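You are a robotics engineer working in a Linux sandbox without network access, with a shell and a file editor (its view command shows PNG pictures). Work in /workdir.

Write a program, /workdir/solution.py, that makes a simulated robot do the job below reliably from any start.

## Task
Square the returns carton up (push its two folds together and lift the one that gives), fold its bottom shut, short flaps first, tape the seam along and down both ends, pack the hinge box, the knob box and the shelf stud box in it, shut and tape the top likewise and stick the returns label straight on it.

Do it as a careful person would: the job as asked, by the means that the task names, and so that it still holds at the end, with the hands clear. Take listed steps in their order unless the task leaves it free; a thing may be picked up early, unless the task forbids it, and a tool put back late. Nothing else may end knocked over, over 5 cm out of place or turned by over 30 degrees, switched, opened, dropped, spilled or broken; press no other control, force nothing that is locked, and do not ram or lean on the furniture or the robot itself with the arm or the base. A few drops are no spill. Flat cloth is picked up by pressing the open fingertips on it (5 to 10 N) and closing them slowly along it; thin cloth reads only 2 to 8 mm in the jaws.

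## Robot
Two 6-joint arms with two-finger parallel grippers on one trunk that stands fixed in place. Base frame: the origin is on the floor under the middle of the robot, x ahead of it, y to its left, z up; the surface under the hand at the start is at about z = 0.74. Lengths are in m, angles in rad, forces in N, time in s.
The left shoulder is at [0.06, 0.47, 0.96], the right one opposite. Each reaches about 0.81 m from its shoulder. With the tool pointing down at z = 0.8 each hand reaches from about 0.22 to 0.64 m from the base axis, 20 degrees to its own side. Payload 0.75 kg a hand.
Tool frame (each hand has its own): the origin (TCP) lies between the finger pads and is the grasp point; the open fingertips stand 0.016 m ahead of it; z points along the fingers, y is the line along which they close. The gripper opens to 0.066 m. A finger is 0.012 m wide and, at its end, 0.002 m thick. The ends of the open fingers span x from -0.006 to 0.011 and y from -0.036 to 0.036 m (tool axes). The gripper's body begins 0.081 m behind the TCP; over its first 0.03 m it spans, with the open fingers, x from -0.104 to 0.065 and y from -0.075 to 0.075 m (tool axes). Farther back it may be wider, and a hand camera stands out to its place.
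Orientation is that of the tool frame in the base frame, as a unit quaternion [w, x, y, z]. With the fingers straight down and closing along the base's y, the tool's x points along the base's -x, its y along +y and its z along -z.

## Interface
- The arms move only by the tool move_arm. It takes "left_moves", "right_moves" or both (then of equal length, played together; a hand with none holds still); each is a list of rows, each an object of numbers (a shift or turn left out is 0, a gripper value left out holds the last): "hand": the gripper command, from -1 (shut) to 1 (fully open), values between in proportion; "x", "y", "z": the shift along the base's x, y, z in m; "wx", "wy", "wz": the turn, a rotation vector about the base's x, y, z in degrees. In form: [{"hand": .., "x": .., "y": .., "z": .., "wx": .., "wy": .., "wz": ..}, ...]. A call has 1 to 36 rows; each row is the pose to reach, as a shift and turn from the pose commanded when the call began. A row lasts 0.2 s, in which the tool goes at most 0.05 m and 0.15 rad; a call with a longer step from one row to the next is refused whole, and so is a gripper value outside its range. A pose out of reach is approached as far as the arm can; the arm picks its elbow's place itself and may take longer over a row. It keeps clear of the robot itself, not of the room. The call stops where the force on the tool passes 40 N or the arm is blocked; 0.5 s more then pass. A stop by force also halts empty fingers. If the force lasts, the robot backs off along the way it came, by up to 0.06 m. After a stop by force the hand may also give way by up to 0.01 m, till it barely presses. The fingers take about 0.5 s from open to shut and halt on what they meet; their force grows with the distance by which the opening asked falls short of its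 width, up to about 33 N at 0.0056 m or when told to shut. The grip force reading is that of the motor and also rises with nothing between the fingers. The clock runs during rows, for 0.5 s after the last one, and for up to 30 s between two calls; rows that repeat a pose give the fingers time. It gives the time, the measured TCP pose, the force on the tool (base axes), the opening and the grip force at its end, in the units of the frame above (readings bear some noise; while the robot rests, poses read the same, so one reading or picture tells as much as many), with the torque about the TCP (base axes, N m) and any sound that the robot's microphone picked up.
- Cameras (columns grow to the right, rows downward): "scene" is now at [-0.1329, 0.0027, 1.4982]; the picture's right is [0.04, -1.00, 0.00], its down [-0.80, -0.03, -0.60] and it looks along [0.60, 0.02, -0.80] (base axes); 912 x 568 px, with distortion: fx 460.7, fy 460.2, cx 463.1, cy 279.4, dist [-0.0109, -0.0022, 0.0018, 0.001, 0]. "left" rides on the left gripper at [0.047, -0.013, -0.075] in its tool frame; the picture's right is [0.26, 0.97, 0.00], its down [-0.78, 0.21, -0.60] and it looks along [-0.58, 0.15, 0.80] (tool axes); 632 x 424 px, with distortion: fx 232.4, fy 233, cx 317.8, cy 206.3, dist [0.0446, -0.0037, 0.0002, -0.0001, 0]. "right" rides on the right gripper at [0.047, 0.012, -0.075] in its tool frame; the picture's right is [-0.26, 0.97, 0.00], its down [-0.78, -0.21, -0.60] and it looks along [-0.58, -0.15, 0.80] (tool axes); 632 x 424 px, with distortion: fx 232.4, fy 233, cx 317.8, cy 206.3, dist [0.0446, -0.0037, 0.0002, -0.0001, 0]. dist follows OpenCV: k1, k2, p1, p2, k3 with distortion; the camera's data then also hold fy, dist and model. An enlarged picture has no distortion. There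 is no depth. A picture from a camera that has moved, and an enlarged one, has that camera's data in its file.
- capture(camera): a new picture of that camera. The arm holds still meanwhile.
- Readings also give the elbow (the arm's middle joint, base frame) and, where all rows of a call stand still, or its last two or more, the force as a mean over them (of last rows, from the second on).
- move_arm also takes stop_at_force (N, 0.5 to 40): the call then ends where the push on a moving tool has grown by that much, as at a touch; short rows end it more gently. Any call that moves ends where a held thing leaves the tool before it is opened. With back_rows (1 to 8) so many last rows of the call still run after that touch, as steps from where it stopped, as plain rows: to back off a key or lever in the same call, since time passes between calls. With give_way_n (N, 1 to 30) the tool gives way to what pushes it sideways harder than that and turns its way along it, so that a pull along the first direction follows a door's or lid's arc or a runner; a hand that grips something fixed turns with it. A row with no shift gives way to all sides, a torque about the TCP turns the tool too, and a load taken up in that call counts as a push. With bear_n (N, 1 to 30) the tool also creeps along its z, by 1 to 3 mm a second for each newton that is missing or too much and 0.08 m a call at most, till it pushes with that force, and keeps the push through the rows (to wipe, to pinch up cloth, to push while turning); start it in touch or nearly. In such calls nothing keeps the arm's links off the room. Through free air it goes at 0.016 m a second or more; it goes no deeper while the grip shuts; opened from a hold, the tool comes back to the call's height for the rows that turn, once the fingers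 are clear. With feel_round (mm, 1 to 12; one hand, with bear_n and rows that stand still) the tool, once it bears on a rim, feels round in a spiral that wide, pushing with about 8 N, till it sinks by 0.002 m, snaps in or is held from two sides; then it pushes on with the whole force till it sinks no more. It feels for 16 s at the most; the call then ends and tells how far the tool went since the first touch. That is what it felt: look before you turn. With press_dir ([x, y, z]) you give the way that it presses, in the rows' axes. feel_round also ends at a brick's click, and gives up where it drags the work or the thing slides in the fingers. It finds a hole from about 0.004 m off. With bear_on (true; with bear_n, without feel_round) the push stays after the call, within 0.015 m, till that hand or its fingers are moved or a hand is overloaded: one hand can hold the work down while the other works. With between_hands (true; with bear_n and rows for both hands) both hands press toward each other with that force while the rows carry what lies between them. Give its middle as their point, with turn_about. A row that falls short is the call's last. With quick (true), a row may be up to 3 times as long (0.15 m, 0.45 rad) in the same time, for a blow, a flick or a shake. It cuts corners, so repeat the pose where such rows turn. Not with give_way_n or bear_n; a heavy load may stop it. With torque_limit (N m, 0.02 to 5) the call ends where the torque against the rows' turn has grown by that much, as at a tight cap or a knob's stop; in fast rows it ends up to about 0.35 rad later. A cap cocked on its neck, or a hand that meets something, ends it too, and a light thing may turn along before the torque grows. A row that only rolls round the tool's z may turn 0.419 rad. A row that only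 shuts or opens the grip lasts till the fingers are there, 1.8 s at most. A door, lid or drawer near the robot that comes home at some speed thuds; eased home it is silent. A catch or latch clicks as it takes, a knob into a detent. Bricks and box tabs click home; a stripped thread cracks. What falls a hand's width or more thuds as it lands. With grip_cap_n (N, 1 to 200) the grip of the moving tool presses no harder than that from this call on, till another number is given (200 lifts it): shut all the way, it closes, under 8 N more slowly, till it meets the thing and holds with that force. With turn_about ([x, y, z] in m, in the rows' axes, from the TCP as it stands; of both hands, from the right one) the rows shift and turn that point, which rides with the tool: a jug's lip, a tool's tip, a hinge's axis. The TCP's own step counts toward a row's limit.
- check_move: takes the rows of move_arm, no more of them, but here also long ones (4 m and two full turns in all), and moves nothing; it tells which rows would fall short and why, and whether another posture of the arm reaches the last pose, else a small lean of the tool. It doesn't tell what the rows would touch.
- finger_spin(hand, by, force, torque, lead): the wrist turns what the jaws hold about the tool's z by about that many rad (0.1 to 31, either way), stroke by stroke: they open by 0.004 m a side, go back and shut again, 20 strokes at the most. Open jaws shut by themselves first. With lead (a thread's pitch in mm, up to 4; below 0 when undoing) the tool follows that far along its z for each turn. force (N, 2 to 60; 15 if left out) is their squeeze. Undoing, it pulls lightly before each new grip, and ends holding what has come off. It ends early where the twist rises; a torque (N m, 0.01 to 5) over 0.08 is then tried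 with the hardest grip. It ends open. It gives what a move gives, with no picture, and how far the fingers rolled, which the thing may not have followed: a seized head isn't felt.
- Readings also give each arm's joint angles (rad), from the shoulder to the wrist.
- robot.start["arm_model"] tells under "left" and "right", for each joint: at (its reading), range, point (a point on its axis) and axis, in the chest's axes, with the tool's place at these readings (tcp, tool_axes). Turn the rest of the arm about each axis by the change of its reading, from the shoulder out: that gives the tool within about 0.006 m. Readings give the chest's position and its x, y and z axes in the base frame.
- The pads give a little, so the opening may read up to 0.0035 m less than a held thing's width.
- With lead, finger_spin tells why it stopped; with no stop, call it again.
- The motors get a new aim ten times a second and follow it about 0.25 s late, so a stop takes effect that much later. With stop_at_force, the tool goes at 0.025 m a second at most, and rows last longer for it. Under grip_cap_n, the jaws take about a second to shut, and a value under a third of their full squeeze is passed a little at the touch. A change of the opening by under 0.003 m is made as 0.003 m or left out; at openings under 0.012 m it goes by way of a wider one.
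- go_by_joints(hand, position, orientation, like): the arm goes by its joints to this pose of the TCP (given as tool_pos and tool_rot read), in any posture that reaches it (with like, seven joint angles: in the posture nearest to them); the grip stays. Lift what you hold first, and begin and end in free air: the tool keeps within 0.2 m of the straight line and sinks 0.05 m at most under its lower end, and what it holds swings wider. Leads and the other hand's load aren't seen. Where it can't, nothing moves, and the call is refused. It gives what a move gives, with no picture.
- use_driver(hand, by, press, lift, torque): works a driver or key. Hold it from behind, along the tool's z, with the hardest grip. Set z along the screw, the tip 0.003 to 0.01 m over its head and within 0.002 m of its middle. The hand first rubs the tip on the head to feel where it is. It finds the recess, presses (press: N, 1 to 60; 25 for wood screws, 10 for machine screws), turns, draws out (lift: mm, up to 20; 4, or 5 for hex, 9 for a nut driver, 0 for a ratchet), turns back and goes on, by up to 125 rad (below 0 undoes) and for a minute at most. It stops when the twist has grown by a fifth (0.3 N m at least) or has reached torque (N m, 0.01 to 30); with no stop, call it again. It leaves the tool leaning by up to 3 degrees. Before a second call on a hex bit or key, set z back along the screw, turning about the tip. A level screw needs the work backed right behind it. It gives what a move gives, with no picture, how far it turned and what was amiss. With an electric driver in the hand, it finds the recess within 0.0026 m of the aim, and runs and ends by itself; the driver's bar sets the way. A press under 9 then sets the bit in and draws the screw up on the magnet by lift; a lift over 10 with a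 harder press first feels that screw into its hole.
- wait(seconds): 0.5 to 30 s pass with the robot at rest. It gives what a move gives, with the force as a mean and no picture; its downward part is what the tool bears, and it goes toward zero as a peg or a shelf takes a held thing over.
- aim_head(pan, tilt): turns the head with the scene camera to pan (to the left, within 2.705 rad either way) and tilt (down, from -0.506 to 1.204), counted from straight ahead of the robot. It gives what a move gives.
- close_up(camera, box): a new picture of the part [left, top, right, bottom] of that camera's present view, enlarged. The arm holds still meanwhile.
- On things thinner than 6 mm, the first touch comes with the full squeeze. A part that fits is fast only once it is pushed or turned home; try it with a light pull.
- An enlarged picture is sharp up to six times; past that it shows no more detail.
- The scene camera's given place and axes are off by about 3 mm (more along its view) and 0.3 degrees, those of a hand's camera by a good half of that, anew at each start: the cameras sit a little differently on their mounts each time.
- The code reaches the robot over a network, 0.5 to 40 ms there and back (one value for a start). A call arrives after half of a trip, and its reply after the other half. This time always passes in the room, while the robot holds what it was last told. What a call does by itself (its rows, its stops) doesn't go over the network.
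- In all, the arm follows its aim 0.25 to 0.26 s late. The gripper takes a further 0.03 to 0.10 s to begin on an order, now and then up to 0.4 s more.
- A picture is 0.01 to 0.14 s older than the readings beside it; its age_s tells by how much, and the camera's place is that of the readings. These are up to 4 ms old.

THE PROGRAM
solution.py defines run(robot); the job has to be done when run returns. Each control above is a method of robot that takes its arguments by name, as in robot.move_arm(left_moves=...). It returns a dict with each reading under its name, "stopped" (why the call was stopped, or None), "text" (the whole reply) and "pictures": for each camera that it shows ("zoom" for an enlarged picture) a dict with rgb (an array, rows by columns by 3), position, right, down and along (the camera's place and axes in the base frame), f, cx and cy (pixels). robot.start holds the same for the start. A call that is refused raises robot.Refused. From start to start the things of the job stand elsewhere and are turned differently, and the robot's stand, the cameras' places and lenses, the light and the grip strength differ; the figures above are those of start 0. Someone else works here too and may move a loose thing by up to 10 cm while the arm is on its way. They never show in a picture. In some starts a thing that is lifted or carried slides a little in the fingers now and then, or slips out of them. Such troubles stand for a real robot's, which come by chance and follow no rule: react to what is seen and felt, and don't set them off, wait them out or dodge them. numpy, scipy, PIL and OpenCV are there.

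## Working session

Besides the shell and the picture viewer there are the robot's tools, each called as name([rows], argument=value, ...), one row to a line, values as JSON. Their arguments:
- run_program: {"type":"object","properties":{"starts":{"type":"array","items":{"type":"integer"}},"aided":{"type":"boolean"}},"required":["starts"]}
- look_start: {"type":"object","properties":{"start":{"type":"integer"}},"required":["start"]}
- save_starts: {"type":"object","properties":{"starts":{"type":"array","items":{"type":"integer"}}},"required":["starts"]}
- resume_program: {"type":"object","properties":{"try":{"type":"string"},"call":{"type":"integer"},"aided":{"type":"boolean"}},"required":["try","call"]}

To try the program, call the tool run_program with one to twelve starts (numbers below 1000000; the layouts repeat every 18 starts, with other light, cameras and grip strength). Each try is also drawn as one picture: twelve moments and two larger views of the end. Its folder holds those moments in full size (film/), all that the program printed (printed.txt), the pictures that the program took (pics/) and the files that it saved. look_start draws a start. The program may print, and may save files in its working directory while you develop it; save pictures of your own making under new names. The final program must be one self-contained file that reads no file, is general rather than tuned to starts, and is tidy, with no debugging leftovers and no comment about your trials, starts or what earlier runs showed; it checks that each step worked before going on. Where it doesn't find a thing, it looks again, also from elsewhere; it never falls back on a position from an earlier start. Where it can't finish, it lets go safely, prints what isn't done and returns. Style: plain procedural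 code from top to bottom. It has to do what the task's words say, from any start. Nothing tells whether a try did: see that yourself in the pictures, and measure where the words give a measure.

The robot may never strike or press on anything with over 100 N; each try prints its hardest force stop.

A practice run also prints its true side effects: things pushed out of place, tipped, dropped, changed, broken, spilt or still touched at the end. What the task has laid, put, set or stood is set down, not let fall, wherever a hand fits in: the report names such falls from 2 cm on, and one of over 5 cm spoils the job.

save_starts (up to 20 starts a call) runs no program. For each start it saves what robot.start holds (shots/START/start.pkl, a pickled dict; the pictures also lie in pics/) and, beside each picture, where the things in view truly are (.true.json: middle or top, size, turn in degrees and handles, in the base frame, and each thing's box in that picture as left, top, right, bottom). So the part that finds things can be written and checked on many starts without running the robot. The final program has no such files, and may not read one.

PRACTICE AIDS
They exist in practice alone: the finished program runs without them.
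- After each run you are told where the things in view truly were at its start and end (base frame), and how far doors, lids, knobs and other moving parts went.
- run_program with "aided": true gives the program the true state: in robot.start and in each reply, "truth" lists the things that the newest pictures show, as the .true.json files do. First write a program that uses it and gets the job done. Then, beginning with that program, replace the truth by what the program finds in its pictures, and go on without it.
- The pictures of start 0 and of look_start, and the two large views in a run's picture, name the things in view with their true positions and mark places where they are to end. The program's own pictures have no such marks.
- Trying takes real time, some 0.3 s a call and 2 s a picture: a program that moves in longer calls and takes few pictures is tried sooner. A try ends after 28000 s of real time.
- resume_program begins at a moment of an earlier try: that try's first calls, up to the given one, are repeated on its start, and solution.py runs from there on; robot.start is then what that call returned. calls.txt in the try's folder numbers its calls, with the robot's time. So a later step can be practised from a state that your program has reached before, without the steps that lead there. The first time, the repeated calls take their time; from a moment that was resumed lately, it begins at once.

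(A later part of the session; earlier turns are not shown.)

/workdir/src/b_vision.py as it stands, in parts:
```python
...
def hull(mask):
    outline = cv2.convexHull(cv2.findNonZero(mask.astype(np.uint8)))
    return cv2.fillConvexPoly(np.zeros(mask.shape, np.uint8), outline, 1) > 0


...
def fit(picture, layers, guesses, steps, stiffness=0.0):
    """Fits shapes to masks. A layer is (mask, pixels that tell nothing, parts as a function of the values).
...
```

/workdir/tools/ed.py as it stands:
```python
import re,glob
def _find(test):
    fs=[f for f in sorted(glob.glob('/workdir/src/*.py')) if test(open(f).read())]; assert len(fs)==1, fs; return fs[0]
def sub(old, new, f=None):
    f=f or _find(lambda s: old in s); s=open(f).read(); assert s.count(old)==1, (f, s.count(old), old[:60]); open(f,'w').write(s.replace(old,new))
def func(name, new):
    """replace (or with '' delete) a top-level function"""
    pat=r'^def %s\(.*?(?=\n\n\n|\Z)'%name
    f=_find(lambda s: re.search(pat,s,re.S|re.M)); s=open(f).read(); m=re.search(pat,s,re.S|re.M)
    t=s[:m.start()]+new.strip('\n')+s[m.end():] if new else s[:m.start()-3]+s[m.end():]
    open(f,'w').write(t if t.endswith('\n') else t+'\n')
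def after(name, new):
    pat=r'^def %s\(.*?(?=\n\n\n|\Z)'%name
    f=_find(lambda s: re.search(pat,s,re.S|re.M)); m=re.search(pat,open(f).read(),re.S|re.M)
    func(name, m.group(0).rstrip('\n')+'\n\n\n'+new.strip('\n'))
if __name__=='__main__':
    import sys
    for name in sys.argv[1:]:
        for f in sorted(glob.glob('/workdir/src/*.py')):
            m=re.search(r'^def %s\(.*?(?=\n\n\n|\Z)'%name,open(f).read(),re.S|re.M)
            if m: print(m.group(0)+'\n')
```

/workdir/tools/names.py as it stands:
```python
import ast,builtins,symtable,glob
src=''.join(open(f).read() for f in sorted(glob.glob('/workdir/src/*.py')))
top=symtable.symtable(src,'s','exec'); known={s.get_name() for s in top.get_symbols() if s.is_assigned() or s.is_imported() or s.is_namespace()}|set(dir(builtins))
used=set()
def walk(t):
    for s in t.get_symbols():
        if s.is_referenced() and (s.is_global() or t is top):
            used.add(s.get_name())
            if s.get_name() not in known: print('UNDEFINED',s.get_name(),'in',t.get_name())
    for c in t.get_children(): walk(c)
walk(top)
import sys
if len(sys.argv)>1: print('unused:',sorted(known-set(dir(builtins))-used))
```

```bash
cd /workdir && cat src/h_tape.py src/i_tape.py src/j_pack.py src/k_label.py; python3 tools/ed.py find_carton
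```

```text
# ---------------------------------------------------------------- the tape

def gun_way(gun):
    """The way of rolling this gun upright that suits the right arm."""
    ways = [rolling_up(gun, swerve) for swerve in (-30, -45, -15, -60, 0)]
    return ways[easiest('right', ways, obstacles('gun'))[1]]


def carry_gun(poses, **options):
    require(move(right=poses, **options) and opening('right') > 0.01, 'the tape gun has slipped or caught')


def grip_gun(gun, pose):
    """Grips the handle of the lying gun in a pose, once the hand's camera has shown that the gun is still there."""
    travel(right=gripping(shifted(pose, Z * 0.07), 0.6))
    found = find_gun(look('right'))
    require(not found or same_lie(found, gun, 0.02, 9), 'the tape gun has been moved')
    move(right=shifted(gripping(pose, 0.6), Z * 0.032), speed=0.1)
    settle(['right'])
    move(right=gripping(pose, 0.6), speed=0.05)
    require(not S['stopped'] and lag('right')[2] > -0.018, 'a finger has landed on the tape gun')
    settle(['right'])
    grip(['right'], -1)
    require(0.011 < opening('right') < 0.024, 'the fingers have missed the handle of the tape gun')
    del S['blocks']['gun']


def same_lie(a, b, shift, turned):
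    """Whether the gun lies on the same side in both places, and no more than this shifted and turned."""
    return a[3] == b[3] and np.hypot(a[0] - b[0], a[1] - b[1]) < shift and abs(wrap(a[2] - b[2])) < turned


def hang_gun(goal):
    """Lifts the gun by the end of its handle, so that it swings down, and lays it at goal, on either side."""
    gun = see_gun()
    ways = [hanging(gun, (goal[0], goal[1], goal[2] + askew, goal[3]), side, lean)
            for askew in (0, 16, -16) for lean in (0, 20, -20) for side in (1, -1)]
    room, best = easiest('right', ways, obstacles('gun'))
    require(room > -0.005, 'the tape gun lies out of reach')
    way = ways[best]
    grip_gun(gun, way[0])
    S['busy']['right'] = 'hanging gun'
    carry_gun(way[1:3], speed=0.1)
    S['load']['right'] = (drum(-Z * 0.17, 0.07, 0.26) @ way[2][1])
    travel(right=way[3])
    for pose in way[4:]:
        carry_gun(pose, speed=0.07)
        require(lag('right')[2] > -0.02, 'the tape gun does not lie down')
    grip(['right'], 0.6)
    S['busy']['right'], S['load']['right'] = None, ()
    nudge(['right'], Z * 0.08)
    stand_clear(['right'])
    return see_gun()


def fetch_gun():
    """Brings the gun back to its place after a fall. Where somebody else has moved it, that is its place."""
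    before, gun = S['tape gun'], see_gun()
    if 'gun home' not in S or not S['gun astray'] and not same_lie(before, gun, 0.02, 9):
        S['gun home'] = gun
    for _ in range(3):
        if not same_lie(gun, S['gun home'], 0.03, 24):
            S['gun astray'] = True
            gun = hang_gun(S['gun home'])
    require(gun[3] == S['gun home'][3], 'the tape gun does not turn over')
    S['gun astray'] = False
    return gun


def take_gun():
    gun, S['gun in hand'] = fetch_gun(), GUN_AS_TAKEN
    way = gun_way(gun)
    grip_gun(gun, way[0])
    S['busy']['right'], S['load']['right'], S['gun astray'] = 'tape gun', gun_load(), True
    carry_gun(way[1:], spin=24)


def put_gun_back():
    S['gun in hand'] = GUN_AS_TAKEN
    way = gun_way(S['gun home'])
    travel(right=way[-1])
    carry_gun([shifted(pose, Z * 0.002) for pose in way[-2::-1]], speed=0.08, spin=24)
    grip(['right'], 0.4)
    S['busy']['right'], S['load']['right'] = None, ()
    nudge(['right'], Z * 0.08)
    stand_clear(['right'])
    fetch_gun()


def roller_point():
    p, R, _ = measured('right')
    return p + R @ roller_in_hand()


def twist():
    """The torque that the roller's load puts on the grip: above zero on the lid, below zero on the far wall."""
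    return S['reading']['right_ft_torque'] @ heading(S['carton'][1] + 90)


def sight_gun(touching=False):
    """Measures from the head how far aside the gun hangs in the hand; with the roller on the lid, also where it is."""
    p, R, _ = measured('right')
    offset, in_hand = gun_in_hand()
    picture, n = look_close(p + R @ offset, 0.36), heading(S['carton'][1] + 90)
    found = find_hanging_gun(picture, p + R @ offset, R @ in_hand)
    require(found, 'the tape gun is not in the hand')
    seen, hangs = found
    level = lid(S['carton'][0])[2] + 0.012 if touching else roller_point()[2]
    shift = on_level(picture, project(picture, seen), level) - roller_point()
    roller = roller_point() + n * (shift @ n) + Z * shift[2]
    S['gun in hand'] = R.T @ (roller - hangs @ ROLLER - p), R.T @ hangs
    S['load']['right'] = gun_load()


def land_roller():
    """Presses the roller on the far half of the seam, and learns from that where it really is."""
    travel(right=taping(*S['carton'], 0.07, 0.055))
    sight_gun()
    carry_gun(taping(*S['carton'], 0.07, 0.035), speed=0.1)
    settle(['right'])
    for _ in range(18):
        if twist() > ROLLING_TWIST - 0.07:
            return sight_gun(touching=True)
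        carry_gun(aim('right', -Z * np.clip(0.02 * (ROLLING_TWIST - twist()), 0.003, 0.006)), speed=0.05)
    raise RuntimeError('the roller has not met the lid')


def tape_top(first, last):
    """Rolls along the seam out to first and back to last, with an even push, and steers the roller as it goes."""
    O, yaw = S['carton']
    u, n = heading(yaw), heading(yaw + 90)
    land_roller()
    landed = lag('right')
    for along, way in ((first, 1), (last, -1)):
        for _ in range(16):
            miss, given = lid(O) + u * along - roller_point(), lag('right') - landed
            lacking = min(0.015 * (ROLLING_TWIST - twist()), 0.012 + given[2], 0.004)
            if miss @ u * way < 0.004 or miss[2] > (-0.004 if way > 0 else 0.004) or abs(given @ u) > 0.025:
                break
            carry_gun(aim('right', -Z * lacking + n * 0.6 * (miss @ n) + u * np.clip(miss @ u, -0.012, 0.012)), speed=0.05)
    carry_gun(aim('right', Z * 0.075 - (lag('right') - landed) * FLAT), speed=0.1)


def tape_wall():
    """Backs the carton with the left hand, presses the roller on the far wall and rolls it down.

    The gun leans so that its weight adds to the push, which a weak grip alone could not bear. The arm gives
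    most across its own length, so the push is aimed that way lest the roller drift aside.
    """
    O, yaw = S['carton']
    u, n = heading(yaw), heading(yaw + 90)
    land_roller()
    carry_gun([taping(O, yaw, *spot) for spot in ((0.07, 0.045), (0.146, 0.04, WALL_TILT))], speed=0.1)
    if S['busy']['left']:
        nudge(['left'], Z * 0.05)
        S['busy']['left'] = None
    travel(left=backing(O, yaw, 0.02))
    move(backing(O, yaw, -0.002), taping(O, yaw, 0.146, -0.006, WALL_TILT), speed=0.08)
    settle(['right'])
    soft = heading(bearing(roller_point() - shoulder('right')) + 90)
    push = -(soft * (soft @ u) + 0.2 * u) / ((soft @ u) ** 2 + 0.2)
    sinking, gripped, wanted = False, opening('right'), twist() - WALL_TWIST
    for _ in range(40):
        miss = lid(O) - Z * 0.006 - roller_point()
        if opening('right') - gripped > (0.0028 if sinking else 0.0015) or miss @ u > -0.07:
            wanted = max(wanted, twist())
        lacking = twist() - wanted
        sinking = sinking or lacking < 0.05
        if miss[2] > 0.038:
            break
        step = push * np.clip(0.02 * lacking, -0.002, 0.005) if sinking or lacking < 0.75 else -u * 0.005
        carry_gun(aim('right', step + n * 0.4 * (miss @ n) + Z * (-0.005 if sinking else 0.5 * miss[2])), speed=0.05)
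    S['trim']['right'] = Z * GUN_SAG, S['trim']['right'][1]
    carry_gun([taping(O, yaw, *spot) for spot in ((0.15, -0.04, WALL_TILT), (0.15, 0.05, WALL_TILT), (0.08, 0.08, 95))], speed=0.1)
    move(left=[backing(O, yaw, 0.015), shifted(backing(O, yaw, 0.015), Z * 0.06)], speed=0.1)


def tape_gaps():
    """Looks at the seam: the places along its top that lack tape, and whether the near wall has its tape."""
    O, yaw = see_standing()
    return find_tape(look_close(lid(O), 0.26), O, yaw)


def tape_half(wall):
    """Tapes the gaps in the far half of the seam, while the left hand holds the carton, and if asked the far wall."""
    gaps = [along for along in tape_gaps()[0] if along > 0]
    if S['busy']['left']:
        nudge(['left'], -Z * max(0.018 + lag('left')[2], 0), speed=0.05)
    elif gaps:
        hold_carton()
    take_gun()
    for beyond in (0.006, 0.01, 0.014):
        if gaps:
            tape_top(max(gaps) + beyond, min(gaps) - beyond)
            O, yaw = S['carton']
            carry_gun(shifted(taping(O, yaw, 0.1, 0.07), -heading(yaw + 90) * 0.08))
            gaps = [along for along in tape_gaps()[0] if along > 0]
    require(len(gaps) < 3, 'the tape does not take')
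    if wall:
        see_standing()
        tape_wall()
    put_gun_back()


def hold_carton():
    approach(left=holding_seam(*see_standing(), 0.025))
    require(press(['left'], 0.018), 'the left hand has missed the carton')
    S['busy']['left'] = 'seam'


def tape_seam():
    """Tapes the far half, turns the carton end for end and goes on so, until both ends have been seen taped."""
    far_wall, far_gaps = False, True
    for _ in range(8):
        if far_gaps or not far_wall:
            persist(tape_half, not far_wall, hands=['right'])
            let_go(['left'])
        stand_clear()
        gaps, near_wall = tape_gaps()
        if far_wall and near_wall and not gaps:
            return
        arrange(to_tape(S['carton'][0][2]), SEAM_YAWS, 180)
        far_wall, far_gaps = near_wall, any(along < 0 for along in gaps)
    raise RuntimeError('the tape has gaps')


# ---------------------------------------------------------------- packing

def turn_over():
    """Lifts the carton between the hands, rolls it upright and sets it down where it is to be packed."""
    if S['carton'][0][2] == BOTTOM_UP:
        goal, goal_yaw, _ = choose(to_pack, SEAM_YAWS, S['carton'][0], obstacles('carton'))
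        O, yaw = arrange(to_lift, [goal_yaw])
        goal = goal + TOP
        way = flipping(O, goal, yaw, -0.016)
        approach(*rolling_over(O, yaw, 180, 0.03, -10))
        require(move_both(way[:1], speed=0.04), 'the hands have caught on the carton')
        require(move_both(way[1:-2], speed=0.08, spin=29), 'the carton has caught on something')
        S['carton'], S['flaps'] = (goal, yaw), (0, 0)
        if move_both(way[-2:-1], speed=0.07):
            move_both(way[-1:], speed=0.04)
        move_both([rolling_over(goal + Z * up, yaw, 0, gap, pitch) for up, gap, pitch in ((0.002, 0.03, 10), (0.14, 0.05, 40))],
                  speed=0.08)
    O, yaw = see_standing()
    if len(find_tape(look_close(O + Z * 0.1, 0.26), at_height(O, BOTTOM_UP), yaw)[0]) < 4:
        S['carton'], S['flaps'] = (at_height(O, BOTTOM_UP), yaw), (90, 90)
        raise RuntimeError('the carton has not turned over')


def pack_box(name, along, above):
    see_box(name)
    for _ in range(3):
        if box_grasp('left', *S[name], obstacles(name))[0] > 0.002 or not shift_box(name):
            break
    take_box('left', name, box_grasp('left', *S[name], obstacles(name))[1])
    O, yaw = see_standing()
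    way = entering(O, yaw)
    travel(left=way[0])
    require(move(left=way[1:] + [in_carton(O, yaw, along / 2, 0.085)], speed=0.12), 'the %s has slipped' % name)
    settle(['left'])
    move(left=in_carton(O, yaw, along, 0.045 + above / 2), speed=0.08)
    settle(['left'])
    set_down('left', in_carton(O, yaw, along, above))
    move(left=[in_carton(O, yaw, along, 0.045 + above / 2), in_carton(O, yaw, along / 2, 0.085)] + way[::-1], speed=0.14)


# --------------------------------------------------------------- the label

def take_label():
    """Pinches the label's free end, peels it off its feeder and brings it over the carton."""
    label = see_label()
    options = [(pitch, swerve) for swerve in (0, -20, 20) for pitch in (25, 35, 45)]
    ways = [[at_feeder(label, along + S['label depth'], above, *option) for along, above in (
        (-0.025, 0.008), (0.016, -0.002), (-0.004, 0.028), (-0.034, 0.1))] for option in options]
    best = easiest('left', ways, obstacles('feeder'))[1]
    way = ways[best]
    travel(left=way[0])
    require(np.linalg.norm(see_label()[0] - label[0]) < 0.012, 'the label feeder has been moved')
    move(left=way[1], speed=0.05)
    settle(['left'])
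    grip(['left'], -1)
    if opening('left') > 0.004:
        S['label depth'] -= 0.005
        move(left=[aim('left', grip=0.4)] * 4 + [way[0]], speed=0.05)
        raise RuntimeError('the fingers have caught the feeder')
    S['busy']['left'], S['load']['left'] = 'label', [vec(x, 0, z) for x in (-0.04, 0.04) for z in (0.02, 0.1)]
    move(left=[gripping(pose, -1) for pose in way[2:]], speed=0.05)
    O, yaw = S['carton']
    travel(left=holding_label(label_spot(O, yaw) - heading(yaw) * 0.055 + Z * 0.085, yaw + options[best][1], 20, -1))
    left_behind = find_label(look_close(label[0], 0.3))
    if left_behind and np.linalg.norm(left_behind[0] - label[0]) < 0.04:
        S['label depth'] += 0.004
        raise RuntimeError('the fingers have missed the label')


def stick_label():
    """Holds the label over the lid, aligns it by sight, sticks its far end down, lets go and smooths it on."""
    O, yaw = S['carton']
    u, n, spot = heading(yaw), heading(yaw + 90), label_spot(O, yaw)
    for _ in range(2):
        p, R, _ = aim('left')
        found = find_held_label(look_close(measured('left')[0] + u * 0.05, 0.24), measured('left')[0], yaw)
        require(found, 'the label is not in the hand')
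        end, aslant = found[0], turn(Z, yaw - found[1])
        move(left=(at_height(spot - u * LABEL_LONG / 2, end[2]) + aslant @ (p - end), aslant @ R, None), speed=0.08)
    nudge(['left'], -Z * 0.074, speed=0.05)
    travel(right=dabbing(spot + u * 0.04 + Z * 0.03, yaw))
    require(press(['right'], 0.012), 'the fingertip has missed the label')
    grip(['left'], -0.6)
    p, R, _ = aim('left')
    move(left=[(p + (Z * 0.003 - u * 0.014) * k, turn(n, 5 * k) @ R, None) for k in (1, 2, 3)], speed=0.04)
    S['busy']['left'], S['load']['left'] = None, ()
    nudge(['left'], Z * 0.06, speed=0.06)
    stand_clear(['left'])
    for along in (0.02, 0, -0.02, -0.043):
        nudge(['right'], Z * 0.035)
        move(right=dabbing(spot + u * along + Z * 0.022, yaw))
        press(['right'], 0.012)
    nudge(['right'], Z * 0.06)
    stand_clear(['right'])
def find_carton(picture, parts, guess, steps, stiffness=0.0):
    """Fits the carton to the card in view; the first values are x, y and yaw."""
    drawings = draw(picture, S['drawings']) > 0
    card = patches(morph(picture['card'] & ~drawings, cv2.MORPH_OPEN, 3), 6)
    near = morph(draw(picture, parts(*guess)), cv2.MORPH_DILATE, 9)
    card = [mask for i, mask in enumerate(card) if i == 0 or near[mask].mean() > 0.7]
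    if not card:
        return vec(*guess), 0
    card = np.any(card, axis=0)
    shift = on_level(picture, middle_of(card), 0.83) - on_level(picture, middle_of(near), 0.83) if near.any() else 0 * X
    guesses = [guess] + [(guess[0] + shift[0] * k, guess[1] + shift[1] * k, guess[2] + yaw, *guess[3:])
                         for yaw in sorted(range(-75, 91, 15), key=abs) for k in (0.5, 1)]
    beside = picture['wood'] | picture['white'] & ~hull(card)
    return fit(picture, [(card, ~beside, parts)], guesses, steps, stiffness)
```

```bash
cd /workdir && python3 tools/ed.py fit find_label find_held_label find_tape; cat dev/harness.py | head -150; grep -n "^[A-Z_, ]* = " src/b_vision.py
```

```text
def fit(picture, layers, guesses, steps, stiffness=0.0):
    """Fits shapes to masks. A layer is (mask, pixels that tell nothing, parts as a function of the values).

    Gives the best values and how well shapes and masks then overlap, from 0 to 1. A value that strays by its
    step from the first guess costs its stiffness, as a share of the masks' area.
    """
    weights = [np.where(mask, 1, np.where(hidden, 0, -1)).astype(np.float32) for mask, hidden, _ in layers]
    area = max(sum(mask.sum() for mask, _, _ in layers), 1)
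    steps, first = vec(*steps), vec(*guesses[0])

    def cost(values):
        cover = 0
        for weight, (_, _, parts) in zip(weights, layers):
            canvas = draw(picture, parts(*values))
            x, y, w, h = cv2.boundingRect(canvas)
            cover += np.sum(weight[y:y + h, x:x + w] * canvas[y:y + h, x:x + w])
        return np.sum(stiffness * ((values - first) / steps) ** 2) - cover / area

    values = min((vec(*guess) for guess in guesses), key=cost)
    for scale in (1, -0.5, 0.25):
        simplex = np.vstack([values, values + np.diag(steps * scale)])
        values = minimize(cost, values, method='Nelder-Mead',
                          options=dict(initial_simplex=simplex, maxfev=40 * len(values), fatol=2e-4, xatol=1e3)).x
    drawn = [draw(picture, parts(*values)) > 0 for _, _, parts in layers]
    both = sum((shape & mask).sum() for shape, (mask, _, _) in zip(drawn, layers))
    either = sum((np.where(hidden, False, shape) | mask).sum() for shape, (mask, hidden, _) in zip(drawn, layers))
    return values, both / max(either, 1)

def find_label(picture):
    """The label on its feeder: its middle, and the heading from its free end to the other."""
    return find_cuboid(picture, label_masks(picture), False, vec(LABEL_LONG, LABEL_WIDE, 0), LABEL_HEIGHT)

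def find_held_label(picture, pinch, yaw):
    """The label that sticks out from the fingers at pinch: the middle of its pinched end, and its heading."""
    def parts(x, y, yaw, droop):
        along = heading(yaw) * cos(droop) - Z * sin(droop)
        return [[vec(x, y, pinch[2]) + along * a * LABEL_LONG + heading(yaw + 90) * b * LABEL_WIDE
                 for a in (0, 1) for b in (-0.5, 0.5)]]

    near = draw(picture, parts(*pinch[:2], yaw, 25)) > 0
    paper = [mask for mask in patches(morph(picture['white'], cv2.MORPH_OPEN, 3), 8) if near[mask].mean() > 0.3]
    if paper:
        values, match = fit(picture, [(hull(np.any(paper, axis=0)), picture['dark'], parts)],
                            [(*pinch[:2], yaw, 25)], (0.006, 0.006, 5, 8), vec(0.001, 0, 0, 0.001))
        return match > 0.7 and (vec(*values[:2], pinch[2]), values[2])

def find_tape(picture, O, yaw):
    """The places along the seam that are seen to be bare, and whether tape runs down the near wall."""
    u, n = heading(yaw), heading(yaw + 90)

    def bare(point, run):
        points = np.array([[point + run * a + n * b for a in (-0.004, 0, 0.004)] for b in np.linspace(-0.018, 0.018, 10)])
        tape, card = (sample(picture, mask, points).sum() for mask in (picture['orange'], picture['card'] & ~picture['orange']))
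        return card > max(tape, 4)

    gaps = [along for along in np.linspace(-0.099, 0.099, 10) if bare(lid(O) + u * along, u)]
    return gaps, not any(bare(lid(O) - u * HALF_LONG - Z * down, Z) for down in (0.016, 0.037))



# ---- development harness ----
import pickle as _pk, base64 as _b64, zlib as _zl, time as _tm, traceback as _tb
np.set_printoptions(precision=3, suppress=True, linewidth=200)
T = {}; _LOG = {}; _PICS = []; V = {'n': _BASE, 'verbose': 0, 'keep': 0}
class _Spy:
    def __init__(s, robot): s._r = robot; s.start = robot.start; s.Refused = robot.Refused
    def __getattr__(s, name):
        f = getattr(s._r, name)
        def g(**kw):
            r = f(**kw); V['n'] += 1; V['last'] = r
            if 'truth' in r:
                T.clear(); T.update({t['name']: t for t in r['truth']}); old = V.setdefault('all', {})
                for k, t in T.items():
                    if k in old and 'centre' in t and ('box' in k or 'gun' in k or 'feeder' in k or k == 'returns carton') and 'left_tool_pos' in r:
                        d = vec(*t['centre']) - old[k]['centre']; near = min(np.linalg.norm(vec(*r[h + '_tool_pos']) - old[k]['centre']) for h in HANDS)
                        if np.linalg.norm(d) > 0.012 and abs(d[2]) < 0.004 and not any(S.get('busy', {}).values()) and (k != 'returns carton' or near > 0.2) and V.get('seen', {}).get(k, 0) > V['n'] - 8 and not ('box' in k and V.get('packed')):
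                            print('   MOVED #%d' % V['n'], k, np.round(d * 1000), '%.0f' % wrap(t['yaw'] - old[k]['yaw']), 'hand %.2f' % near)
                    V.setdefault('seen', {})[k] = V['n']
                old.update(T)
            if name in ('capture', 'close_up') and V['keep']:
                _PICS.append((V['n'], {k: (cv2.imencode('.jpg', v, [1, 97])[1] if k == 'rgb' else v) for k, v in list(r['pictures'].values())[0].items()}, dict(T), {k: v for k, v in S.items() if k in ('carton', 'flaps', 'scene wood', 'left wood', 'right wood', 'gun in hand', 'eye offsets', 'joint offsets', 'command', 'trim', 'near edge', 'left edge')}, {k: v for k, v in S['reading'].items() if k not in ('pictures', 'truth')}))
            if r.get('sound') and 'none' not in str(r['sound']).lower(): print('   SOUND #%d' % V['n'], r['sound'])
            if name == 'move_arm':
                if r['stopped']: print('   STOP #%d' % V['n'], r['stopped'])
                for line in r['text'].split('\n'):
                    if 'short by' in line: print('   SHORT #%d' % V['n'], line[:260])
                if V['verbose']: S['reading'] = r; V['show'] = 1
            return r
        return g
def hands(tag=''):
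    r = S['reading']; s = '   %s #%d' % (tag, V['n'])
    for h in HANDS: s += ' %s%s lag%s F%s o%.0f' % (h[0], measured(h)[0], np.round(lag(h) * 1000).astype(int), np.round(r[h + '_contact_force']).astype(int), opening(h) * 1000)
    print(s)
def true_carton():
    c = T.get('returns carton'); w = [(k, T['returns carton %s wall' % k]) for k in ('left', 'right', 'back') if 'returns carton %s wall' % k in T]
    if not c or not w: return None
    th = 180 - w[0][1]['now'] if w[0][0] == 'back' else w[0][1]['now']
    u = heading(c['yaw']); t = unit(-vec(*w[0][1]['axis'])); u = unit(u - t * (u @ t)); n = np.cross(u, t)
    return vec(*c['centre']) + 0.00175 * n + 0.075 * (cos(th) * u + sin(th) * n), bearing(u), t, th
def cs():
    c = true_carton()
    s = 'O%s y%.1f t%s th%.1f ' % (c[0], c[1], np.round(c[2], 1), c[3]) if c else ' '.join('w%.1f' % f['now'] for k, f in T.items() if 'left wall' in k) + ' '
    for k, f in sorted(T.items()):
        if 'flap' in k and abs(f['now']) > 3: s += '%s=%.0f ' % (''.join(w[0] for w in k.split()[2:4]), f['now'])
    return s
def brief():
    c = true_carton(); O, yaw = S['carton']
    return ('C%s %.0f' % (np.round((c[0] - O) @ turn(Z, yaw) * 1000).astype(int), wrap(c[1] - yaw, 180)) if c else '') + cs().split(']')[-1]
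def mark(tag=''):
    d = {k: v for k, v in S.items() if k != 'robot' and not k.endswith(' view')}
    d['reading'] = {k: v for k, v in S['reading'].items() if k not in ('pictures', 'truth')}
    if 'scene view' in S: d['scene view'] = {k: (v.shape if k == 'rgb' else v) for k, v in S['scene view'].items() if k == 'rgb' or np.size(v) < 10}
    _LOG[V['n']] = _pk.dumps(d); print('MARK %d %s t=%.0f real=%.0f %s' % (V['n'], tag, S['reading']['t'], _tm.time() - V['t0'], cs()))
def _after(name, report):
    if name not in globals(): return
    f = globals()[name]
    def g(*a, **k):
        r = f(*a, **k)
        try: report(r, *a, **k)
        except Exception as e: print('   (monitor %s: %r)' % (name, e))
        return r
    g.__name__ = name; globals()[name] = g
def _err(name, c, yaw, off=0):
    t = T.get(name)
    return '%s %.0f' % (c[:2], yaw) + (' err %s %.1f' % (np.round((c[:2] - t['centre'][:2]) * 1000), wrap(yaw - t['yaw'] - off, 180)) if t else ' no truth')
def _carton_report(r, *a, **k):
    c = true_carton(); O, yaw = S['carton']
    print('   carton #%d %s %.1f %s m%.2f' % (V['n'], O[:2], yaw, np.round(r), V.get('match', 0)), 'err %s %.1f' % (np.round((O - c[0])[:2] * 1000), wrap(yaw - c[1], 180)) if c else '', cs().split(']')[-1])
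def _move_report(r, *a, **k):
    if V.pop('show', 0): hands(brief() if V['verbose'] > 1 else '')
    for h in HANDS:
        q = S['reading'][h + '_joint angles']
        if (q[5] < -0.05) != V.get('back' + h, False): V['back' + h] = q[5] < -0.05; print('   wrist', h, 'bent back' if q[5] < -0.05 else 'usual', '#%d' % V['n'])
_after('move', _move_report)
_after('find_carton', lambda r, *a, **k: V.update(match=r[1]))
_after('see_carton', _carton_report)
_after('see_box', lambda r, name: print('   %s #%d' % (name, V['n']), _err(name, *r)))
_after('see_label', lambda r: print('   label', _err('returns label', *r, 90)))
_after('see_gun', lambda r: print('   gun', _err('blue tape gun', vec(*r[:2]), r[2]), r[3]))
_after('choose', lambda r, needs, *a: V.get('quiet') or print('   choose', needs.__qualname__.split('.')[0], r[0][:2], r[1], '%.0f' % (r[2] * 1000)))
_after('take_box', lambda r, hand, name, grasp: (hands('took %s %s' % (name, np.round(grasp, 2))), name in T and print('      box-tip', np.round(measured(hand)[1].T @ (T[name]['centre'] - measured(hand)[0] - measured(hand)[1] @ TIP) * 1000), T[name]['tilt'])))
_after('find_tape', lambda r, *a: print('   tape #%d' % V['n'], ''.join('.' if any(abs(g - a) < 0.001 for g in r[0]) else '#' for a in np.linspace(-0.099, 0.099, 10)), 'near wall', r[1]))
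def _gun_report(r, *a, **k):
    o, ih = gun_in_hand(); d = np.degrees(turn_between(np.diag([-1.0, 1, -1]), ih)); print('   sight #%d roller' % V['n'], np.round((roller_in_hand() - vec(-0.1855, -0.033, -0.007)) * 1000), 'turn', np.round(d))
_after('sight_gun', _gun_report)
def roller(tag=''):
    O, yaw = S['carton']; B = turn(Z, yaw); print('   %s #%d roller %s lag %s F%s o%.0f' % (tag, V['n'], np.round((roller_point() - lid(O)) @ B * 1000), np.round(lag('right') @ B * 1000), np.round(S['reading']['right_contact_force'] @ B), opening('right') * 1000))
def true_gun():
    from scipy.optimize import least_squares
    g = T['blue tape gun']; c = vec(*g['centre']); d = c - g['handles'][0]; R0 = measured('right')[1] @ gun_in_hand()[1]
    def f(v):
        R = Rotation.from_rotvec(v).as_matrix() @ R0
        return np.r_[(R @ vec(0.093, 0.0175, 0) - d) / 0.0007, (np.degrees(np.arccos(R[2, 2])) - g['tilt']) / 0.4, wrap(bearing(R[:, 0]) - g['yaw']) / 0.4 * np.hypot(R[0, 0], R[1, 0]), v * 8]
    R = Rotation.from_rotvec(least_squares(f, vec(.01, .01, .01)).x).as_matrix() @ R0
    return c + R @ ROLLER, R
def truly(tag=''):
    c = true_carton(); s = ''
    if c and 'blue tape gun' in T:
        B = turn(Z, wrap(c[1], 180)); P, R = true_gun(); s = 'TRUE %s t%.0f sw%.0f' % (np.round((P - lid(c[0])) @ B * 1000), np.degrees(np.arctan2(-R[2, 0], (R[:, 0] @ B)[0])), np.degrees(np.arcsin((R[:, 0] @ B)[1]))) + ' C%s %.0f' % (np.round((c[0] - S['carton'][0]) @ B * 1000)[:2], wrap(c[1] - S['carton'][1], 180))
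    O, yaw = S['carton']; B = turn(Z, yaw)
    print('   %s #%d %s lag%s F%s M%.2f o%.1f %s' % (tag, V['n'], np.round((roller_point() - lid(O)) @ B * 1000).astype(int), np.round(lag('right') @ B * 1000).astype(int), np.round(S['reading']['right_contact_force'] @ B).astype(int), S['reading']['right_ft_torque'] @ B[:, 1], opening('right') * 1000, s))
_after('carry_gun', lambda r, *a, **k: V.get('roll') and truly())

_after('tape_wall', lambda r: print('   wall done'))
_after('fold_short', lambda r: V.update(packed=1))
def _label_report(r, *a):
    t = T.get('returns label'); print('   held label #%d' % V['n'], r and (r[0], round(r[1], 1)), t and (vec(*t['centre']), t['yaw'] + 90, t.get('tilt')))
_after('find_held_label', _label_report)
_after('calibrate', lambda r: print('   calibration eye', np.round(S['eye offsets'][:3] * 1000), np.round(np.degrees(S['eye offsets'][3:]), 1), *[np.round(np.degrees(S['joint offsets'][h]), 1) for h in HANDS]))
def _gunfind_report(r, pic):
    if pic['f'] < 300 and pic['rgb'].shape[0] == 424: print('   gun by hand', r and _err('blue tape gun', vec(*r[:2]), r[2]))
_after('find_gun', _gunfind_report)
_after('flap_raised', lambda r, *a: print('   raised flap', r, cs().split(']')[-1]))
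_plan = plan_work
def plan_work(): V['quiet'] = 1; _plan(); V['quiet'] = 0
for _n in _TRACE.split(): _after(_n, lambda r, *a, _n=_n, **k: mark(_n))
def blank(): call('close_up', camera='scene', box=[0, 0, 64, 40])
def peek(size=0.4, point=None): look_close(S['carton'][0] + Z * 0.03 if point is None else point, size)
_run = run
def run(robot):
    import sys
    spy = _Spy(robot); V['t0'] = _tm.time(); out = sys.stdout; sys.stdout = open('log.txt', 'w', buffering=1)
    try:
        if not _STATE and not _PLAN: V['keep'] = V['roll'] = 1; return _run(spy)
        if _STATE:
            r = robot.start; key = np.r_[r['left_tool_pos'], r['right_tool_pos'], r['t'] / 1000]
            V['n'], key0, state = min(_STATE, key=lambda s: np.linalg.norm(key - s[1])); V['base'] = V['n']
            if np.linalg.norm(key - key0) > 0.006: print('   REPLAY DIFFERS', np.round(key - key0, 3))
            S.update(_pk.loads(_zl.decompress(_b64.b64decode(state)))); S['robot'] = spy
            T.update({t['name']: t for t in r.get('truth', [])})
            S['scene view']['rgb'] = np.zeros(S['scene view']['rgb'], np.uint8)
        else: start_up(spy)
        exec(_PLAN, globals())
    except Exception: print(''.join(_tb.format_exc().splitlines(True)[-9:])); hands('at error'); mark('error')
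    finally:
        _pk.dump(_LOG, open('states.pkl', 'wb'))
        if _PICS: _pk.dump(_PICS, open('pics.pkl', 'wb'))
        sys.stdout.close(); sys.stdout = out; lines = open('log.txt').read().split('\n')
        print('\n'.join(l[:150] for l in lines if l.startswith(('Try', 'Stop', 'The', '   STOP', '   MOVED', '   REPLAY')) or 'Error' in l)[-700:])
        blank()
def gunpose(*a, **k):
    g = T.get('blue tape gun'); g and print('      gun', g['centre'], g['yaw'], g['tilt'])
_approach = approach
def approach(*a, **k):
    before = true_carton()
    try: return _approach(*a, **k)
    except RuntimeError:
        c = true_carton(); print('   approach #%d: truly' % V['n'], before and before[:2], '->', c and c[:2], 'seen', S['carton'], 'm%.2f' % V.get('match', 0)); raise
5:BOXES = {'hinge box': ('green', 0.1, 0.052, 0.038), 'knob box': ('yellow', 0.08, 0.045, 0.038),
8:PACKING = (('shelf stud box', -0.052, 0.004), ('hinge box', 0.014, 0), ('knob box', 0.003, 0.036))
9:NEAT_GRASPS = ((0, 16, 0), (180, 16, 0))
10:LABEL_LONG, LABEL_WIDE, LABEL_HEIGHT = 0.114, 0.076, TABLE + 0.075
13:HALF_LONG, HALF_WIDE, FLAP = 0.1135, 0.0785, 0.075
14:BOTTOM_UP, UPRIGHT = TABLE + 0.126, TABLE + 0.052
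17:ROLLER, ROLL, GUN_GRIP = vec(0.1415, -0.0505, 0), vec(0.036, 0.0085, 0), vec(-0.046, -0.0175, 0)
18:GUN_END, GUN_HALF, GUN_SAG = vec(-0.13, -0.0175, 0), 0.029, 0.015
19:GUN_AS_TAKEN = vec(-0.046, 0.0175, -0.011), np.diag([-1.0, 1, -1])
20:ROLLING_TWIST, WALL_TWIST, WALL_TILT = 0.44, 0.92, 76
21:NOSE = ROLLER + vec(0, -0.01, -GUN_HALF)
```

```bash
cd /workdir && PYTHONPATH=tools python3 - <<'P'
from ed import *
sub('''    guesses = [guess] + [(guess[0] + shift[0] * k, guess[1] + shift[1] * k, guess[2] + yaw, *guess[3:])
                         for yaw in sorted(range(-75, 91, 15), key=abs) for k in (0.5, 1)]
    beside = picture['wood'] | picture['white'] & ~hull(card)
    return fit(picture, [(card, ~beside, parts)], guesses, steps, stiffness)
''','''    layers = [(card, ~(picture['wood'] | picture['white'] & ~hull(card)), parts)]
    turned = lambda yaws: [(guess[0] + shift[0] * k, guess[1] + shift[1] * k, guess[2] + yaw, *guess[3:])
                           for yaw in yaws for k in (0.5, 1)]
    found = fit(picture, layers, [guess] + turned((0, -15, 15)), steps, stiffness)
    if found[1] < 0.93:
        other = fit(picture, layers, turned((-30, 30, -45, 45, -60, 60, -75, 75, 90)), steps, stiffness)
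        return other if other[1] > found[1] + 0.02 else found
    return found
''')
sub('"""Fits the carton to the card in view; the first values are x, y and yaw."""','"""Fits the carton to the card in view; the first values are x, y and yaw. A yaw far off the guess has to fit better."""')
P
python3 tools/ed.py to_drag; PYTHONPATH=tools python3 - <<'P'
from ed import *
func('to_drag','')
P
./b.sh; grep -h " m0\." runs/114_start*/log.txt | sed 's/.* m0\./0./' | cut -c1-4 | sort | uniq -c
```

```text
def to_drag(yaw):
    return [dragging('left', vec(0.4, -0.2, TABLE) - heading(yaw) * 0.13, 45)], [], footprint(yaw, 0.185, 0.125), 0.06

built
      1 0.83
      2 0.88
      5 0.90
      4 0.91
      4 0.92
     15 0.93
      7 0.94
     28 0.95
     21 0.96
     43 0.97
    124 0.98
     16 0.99
```

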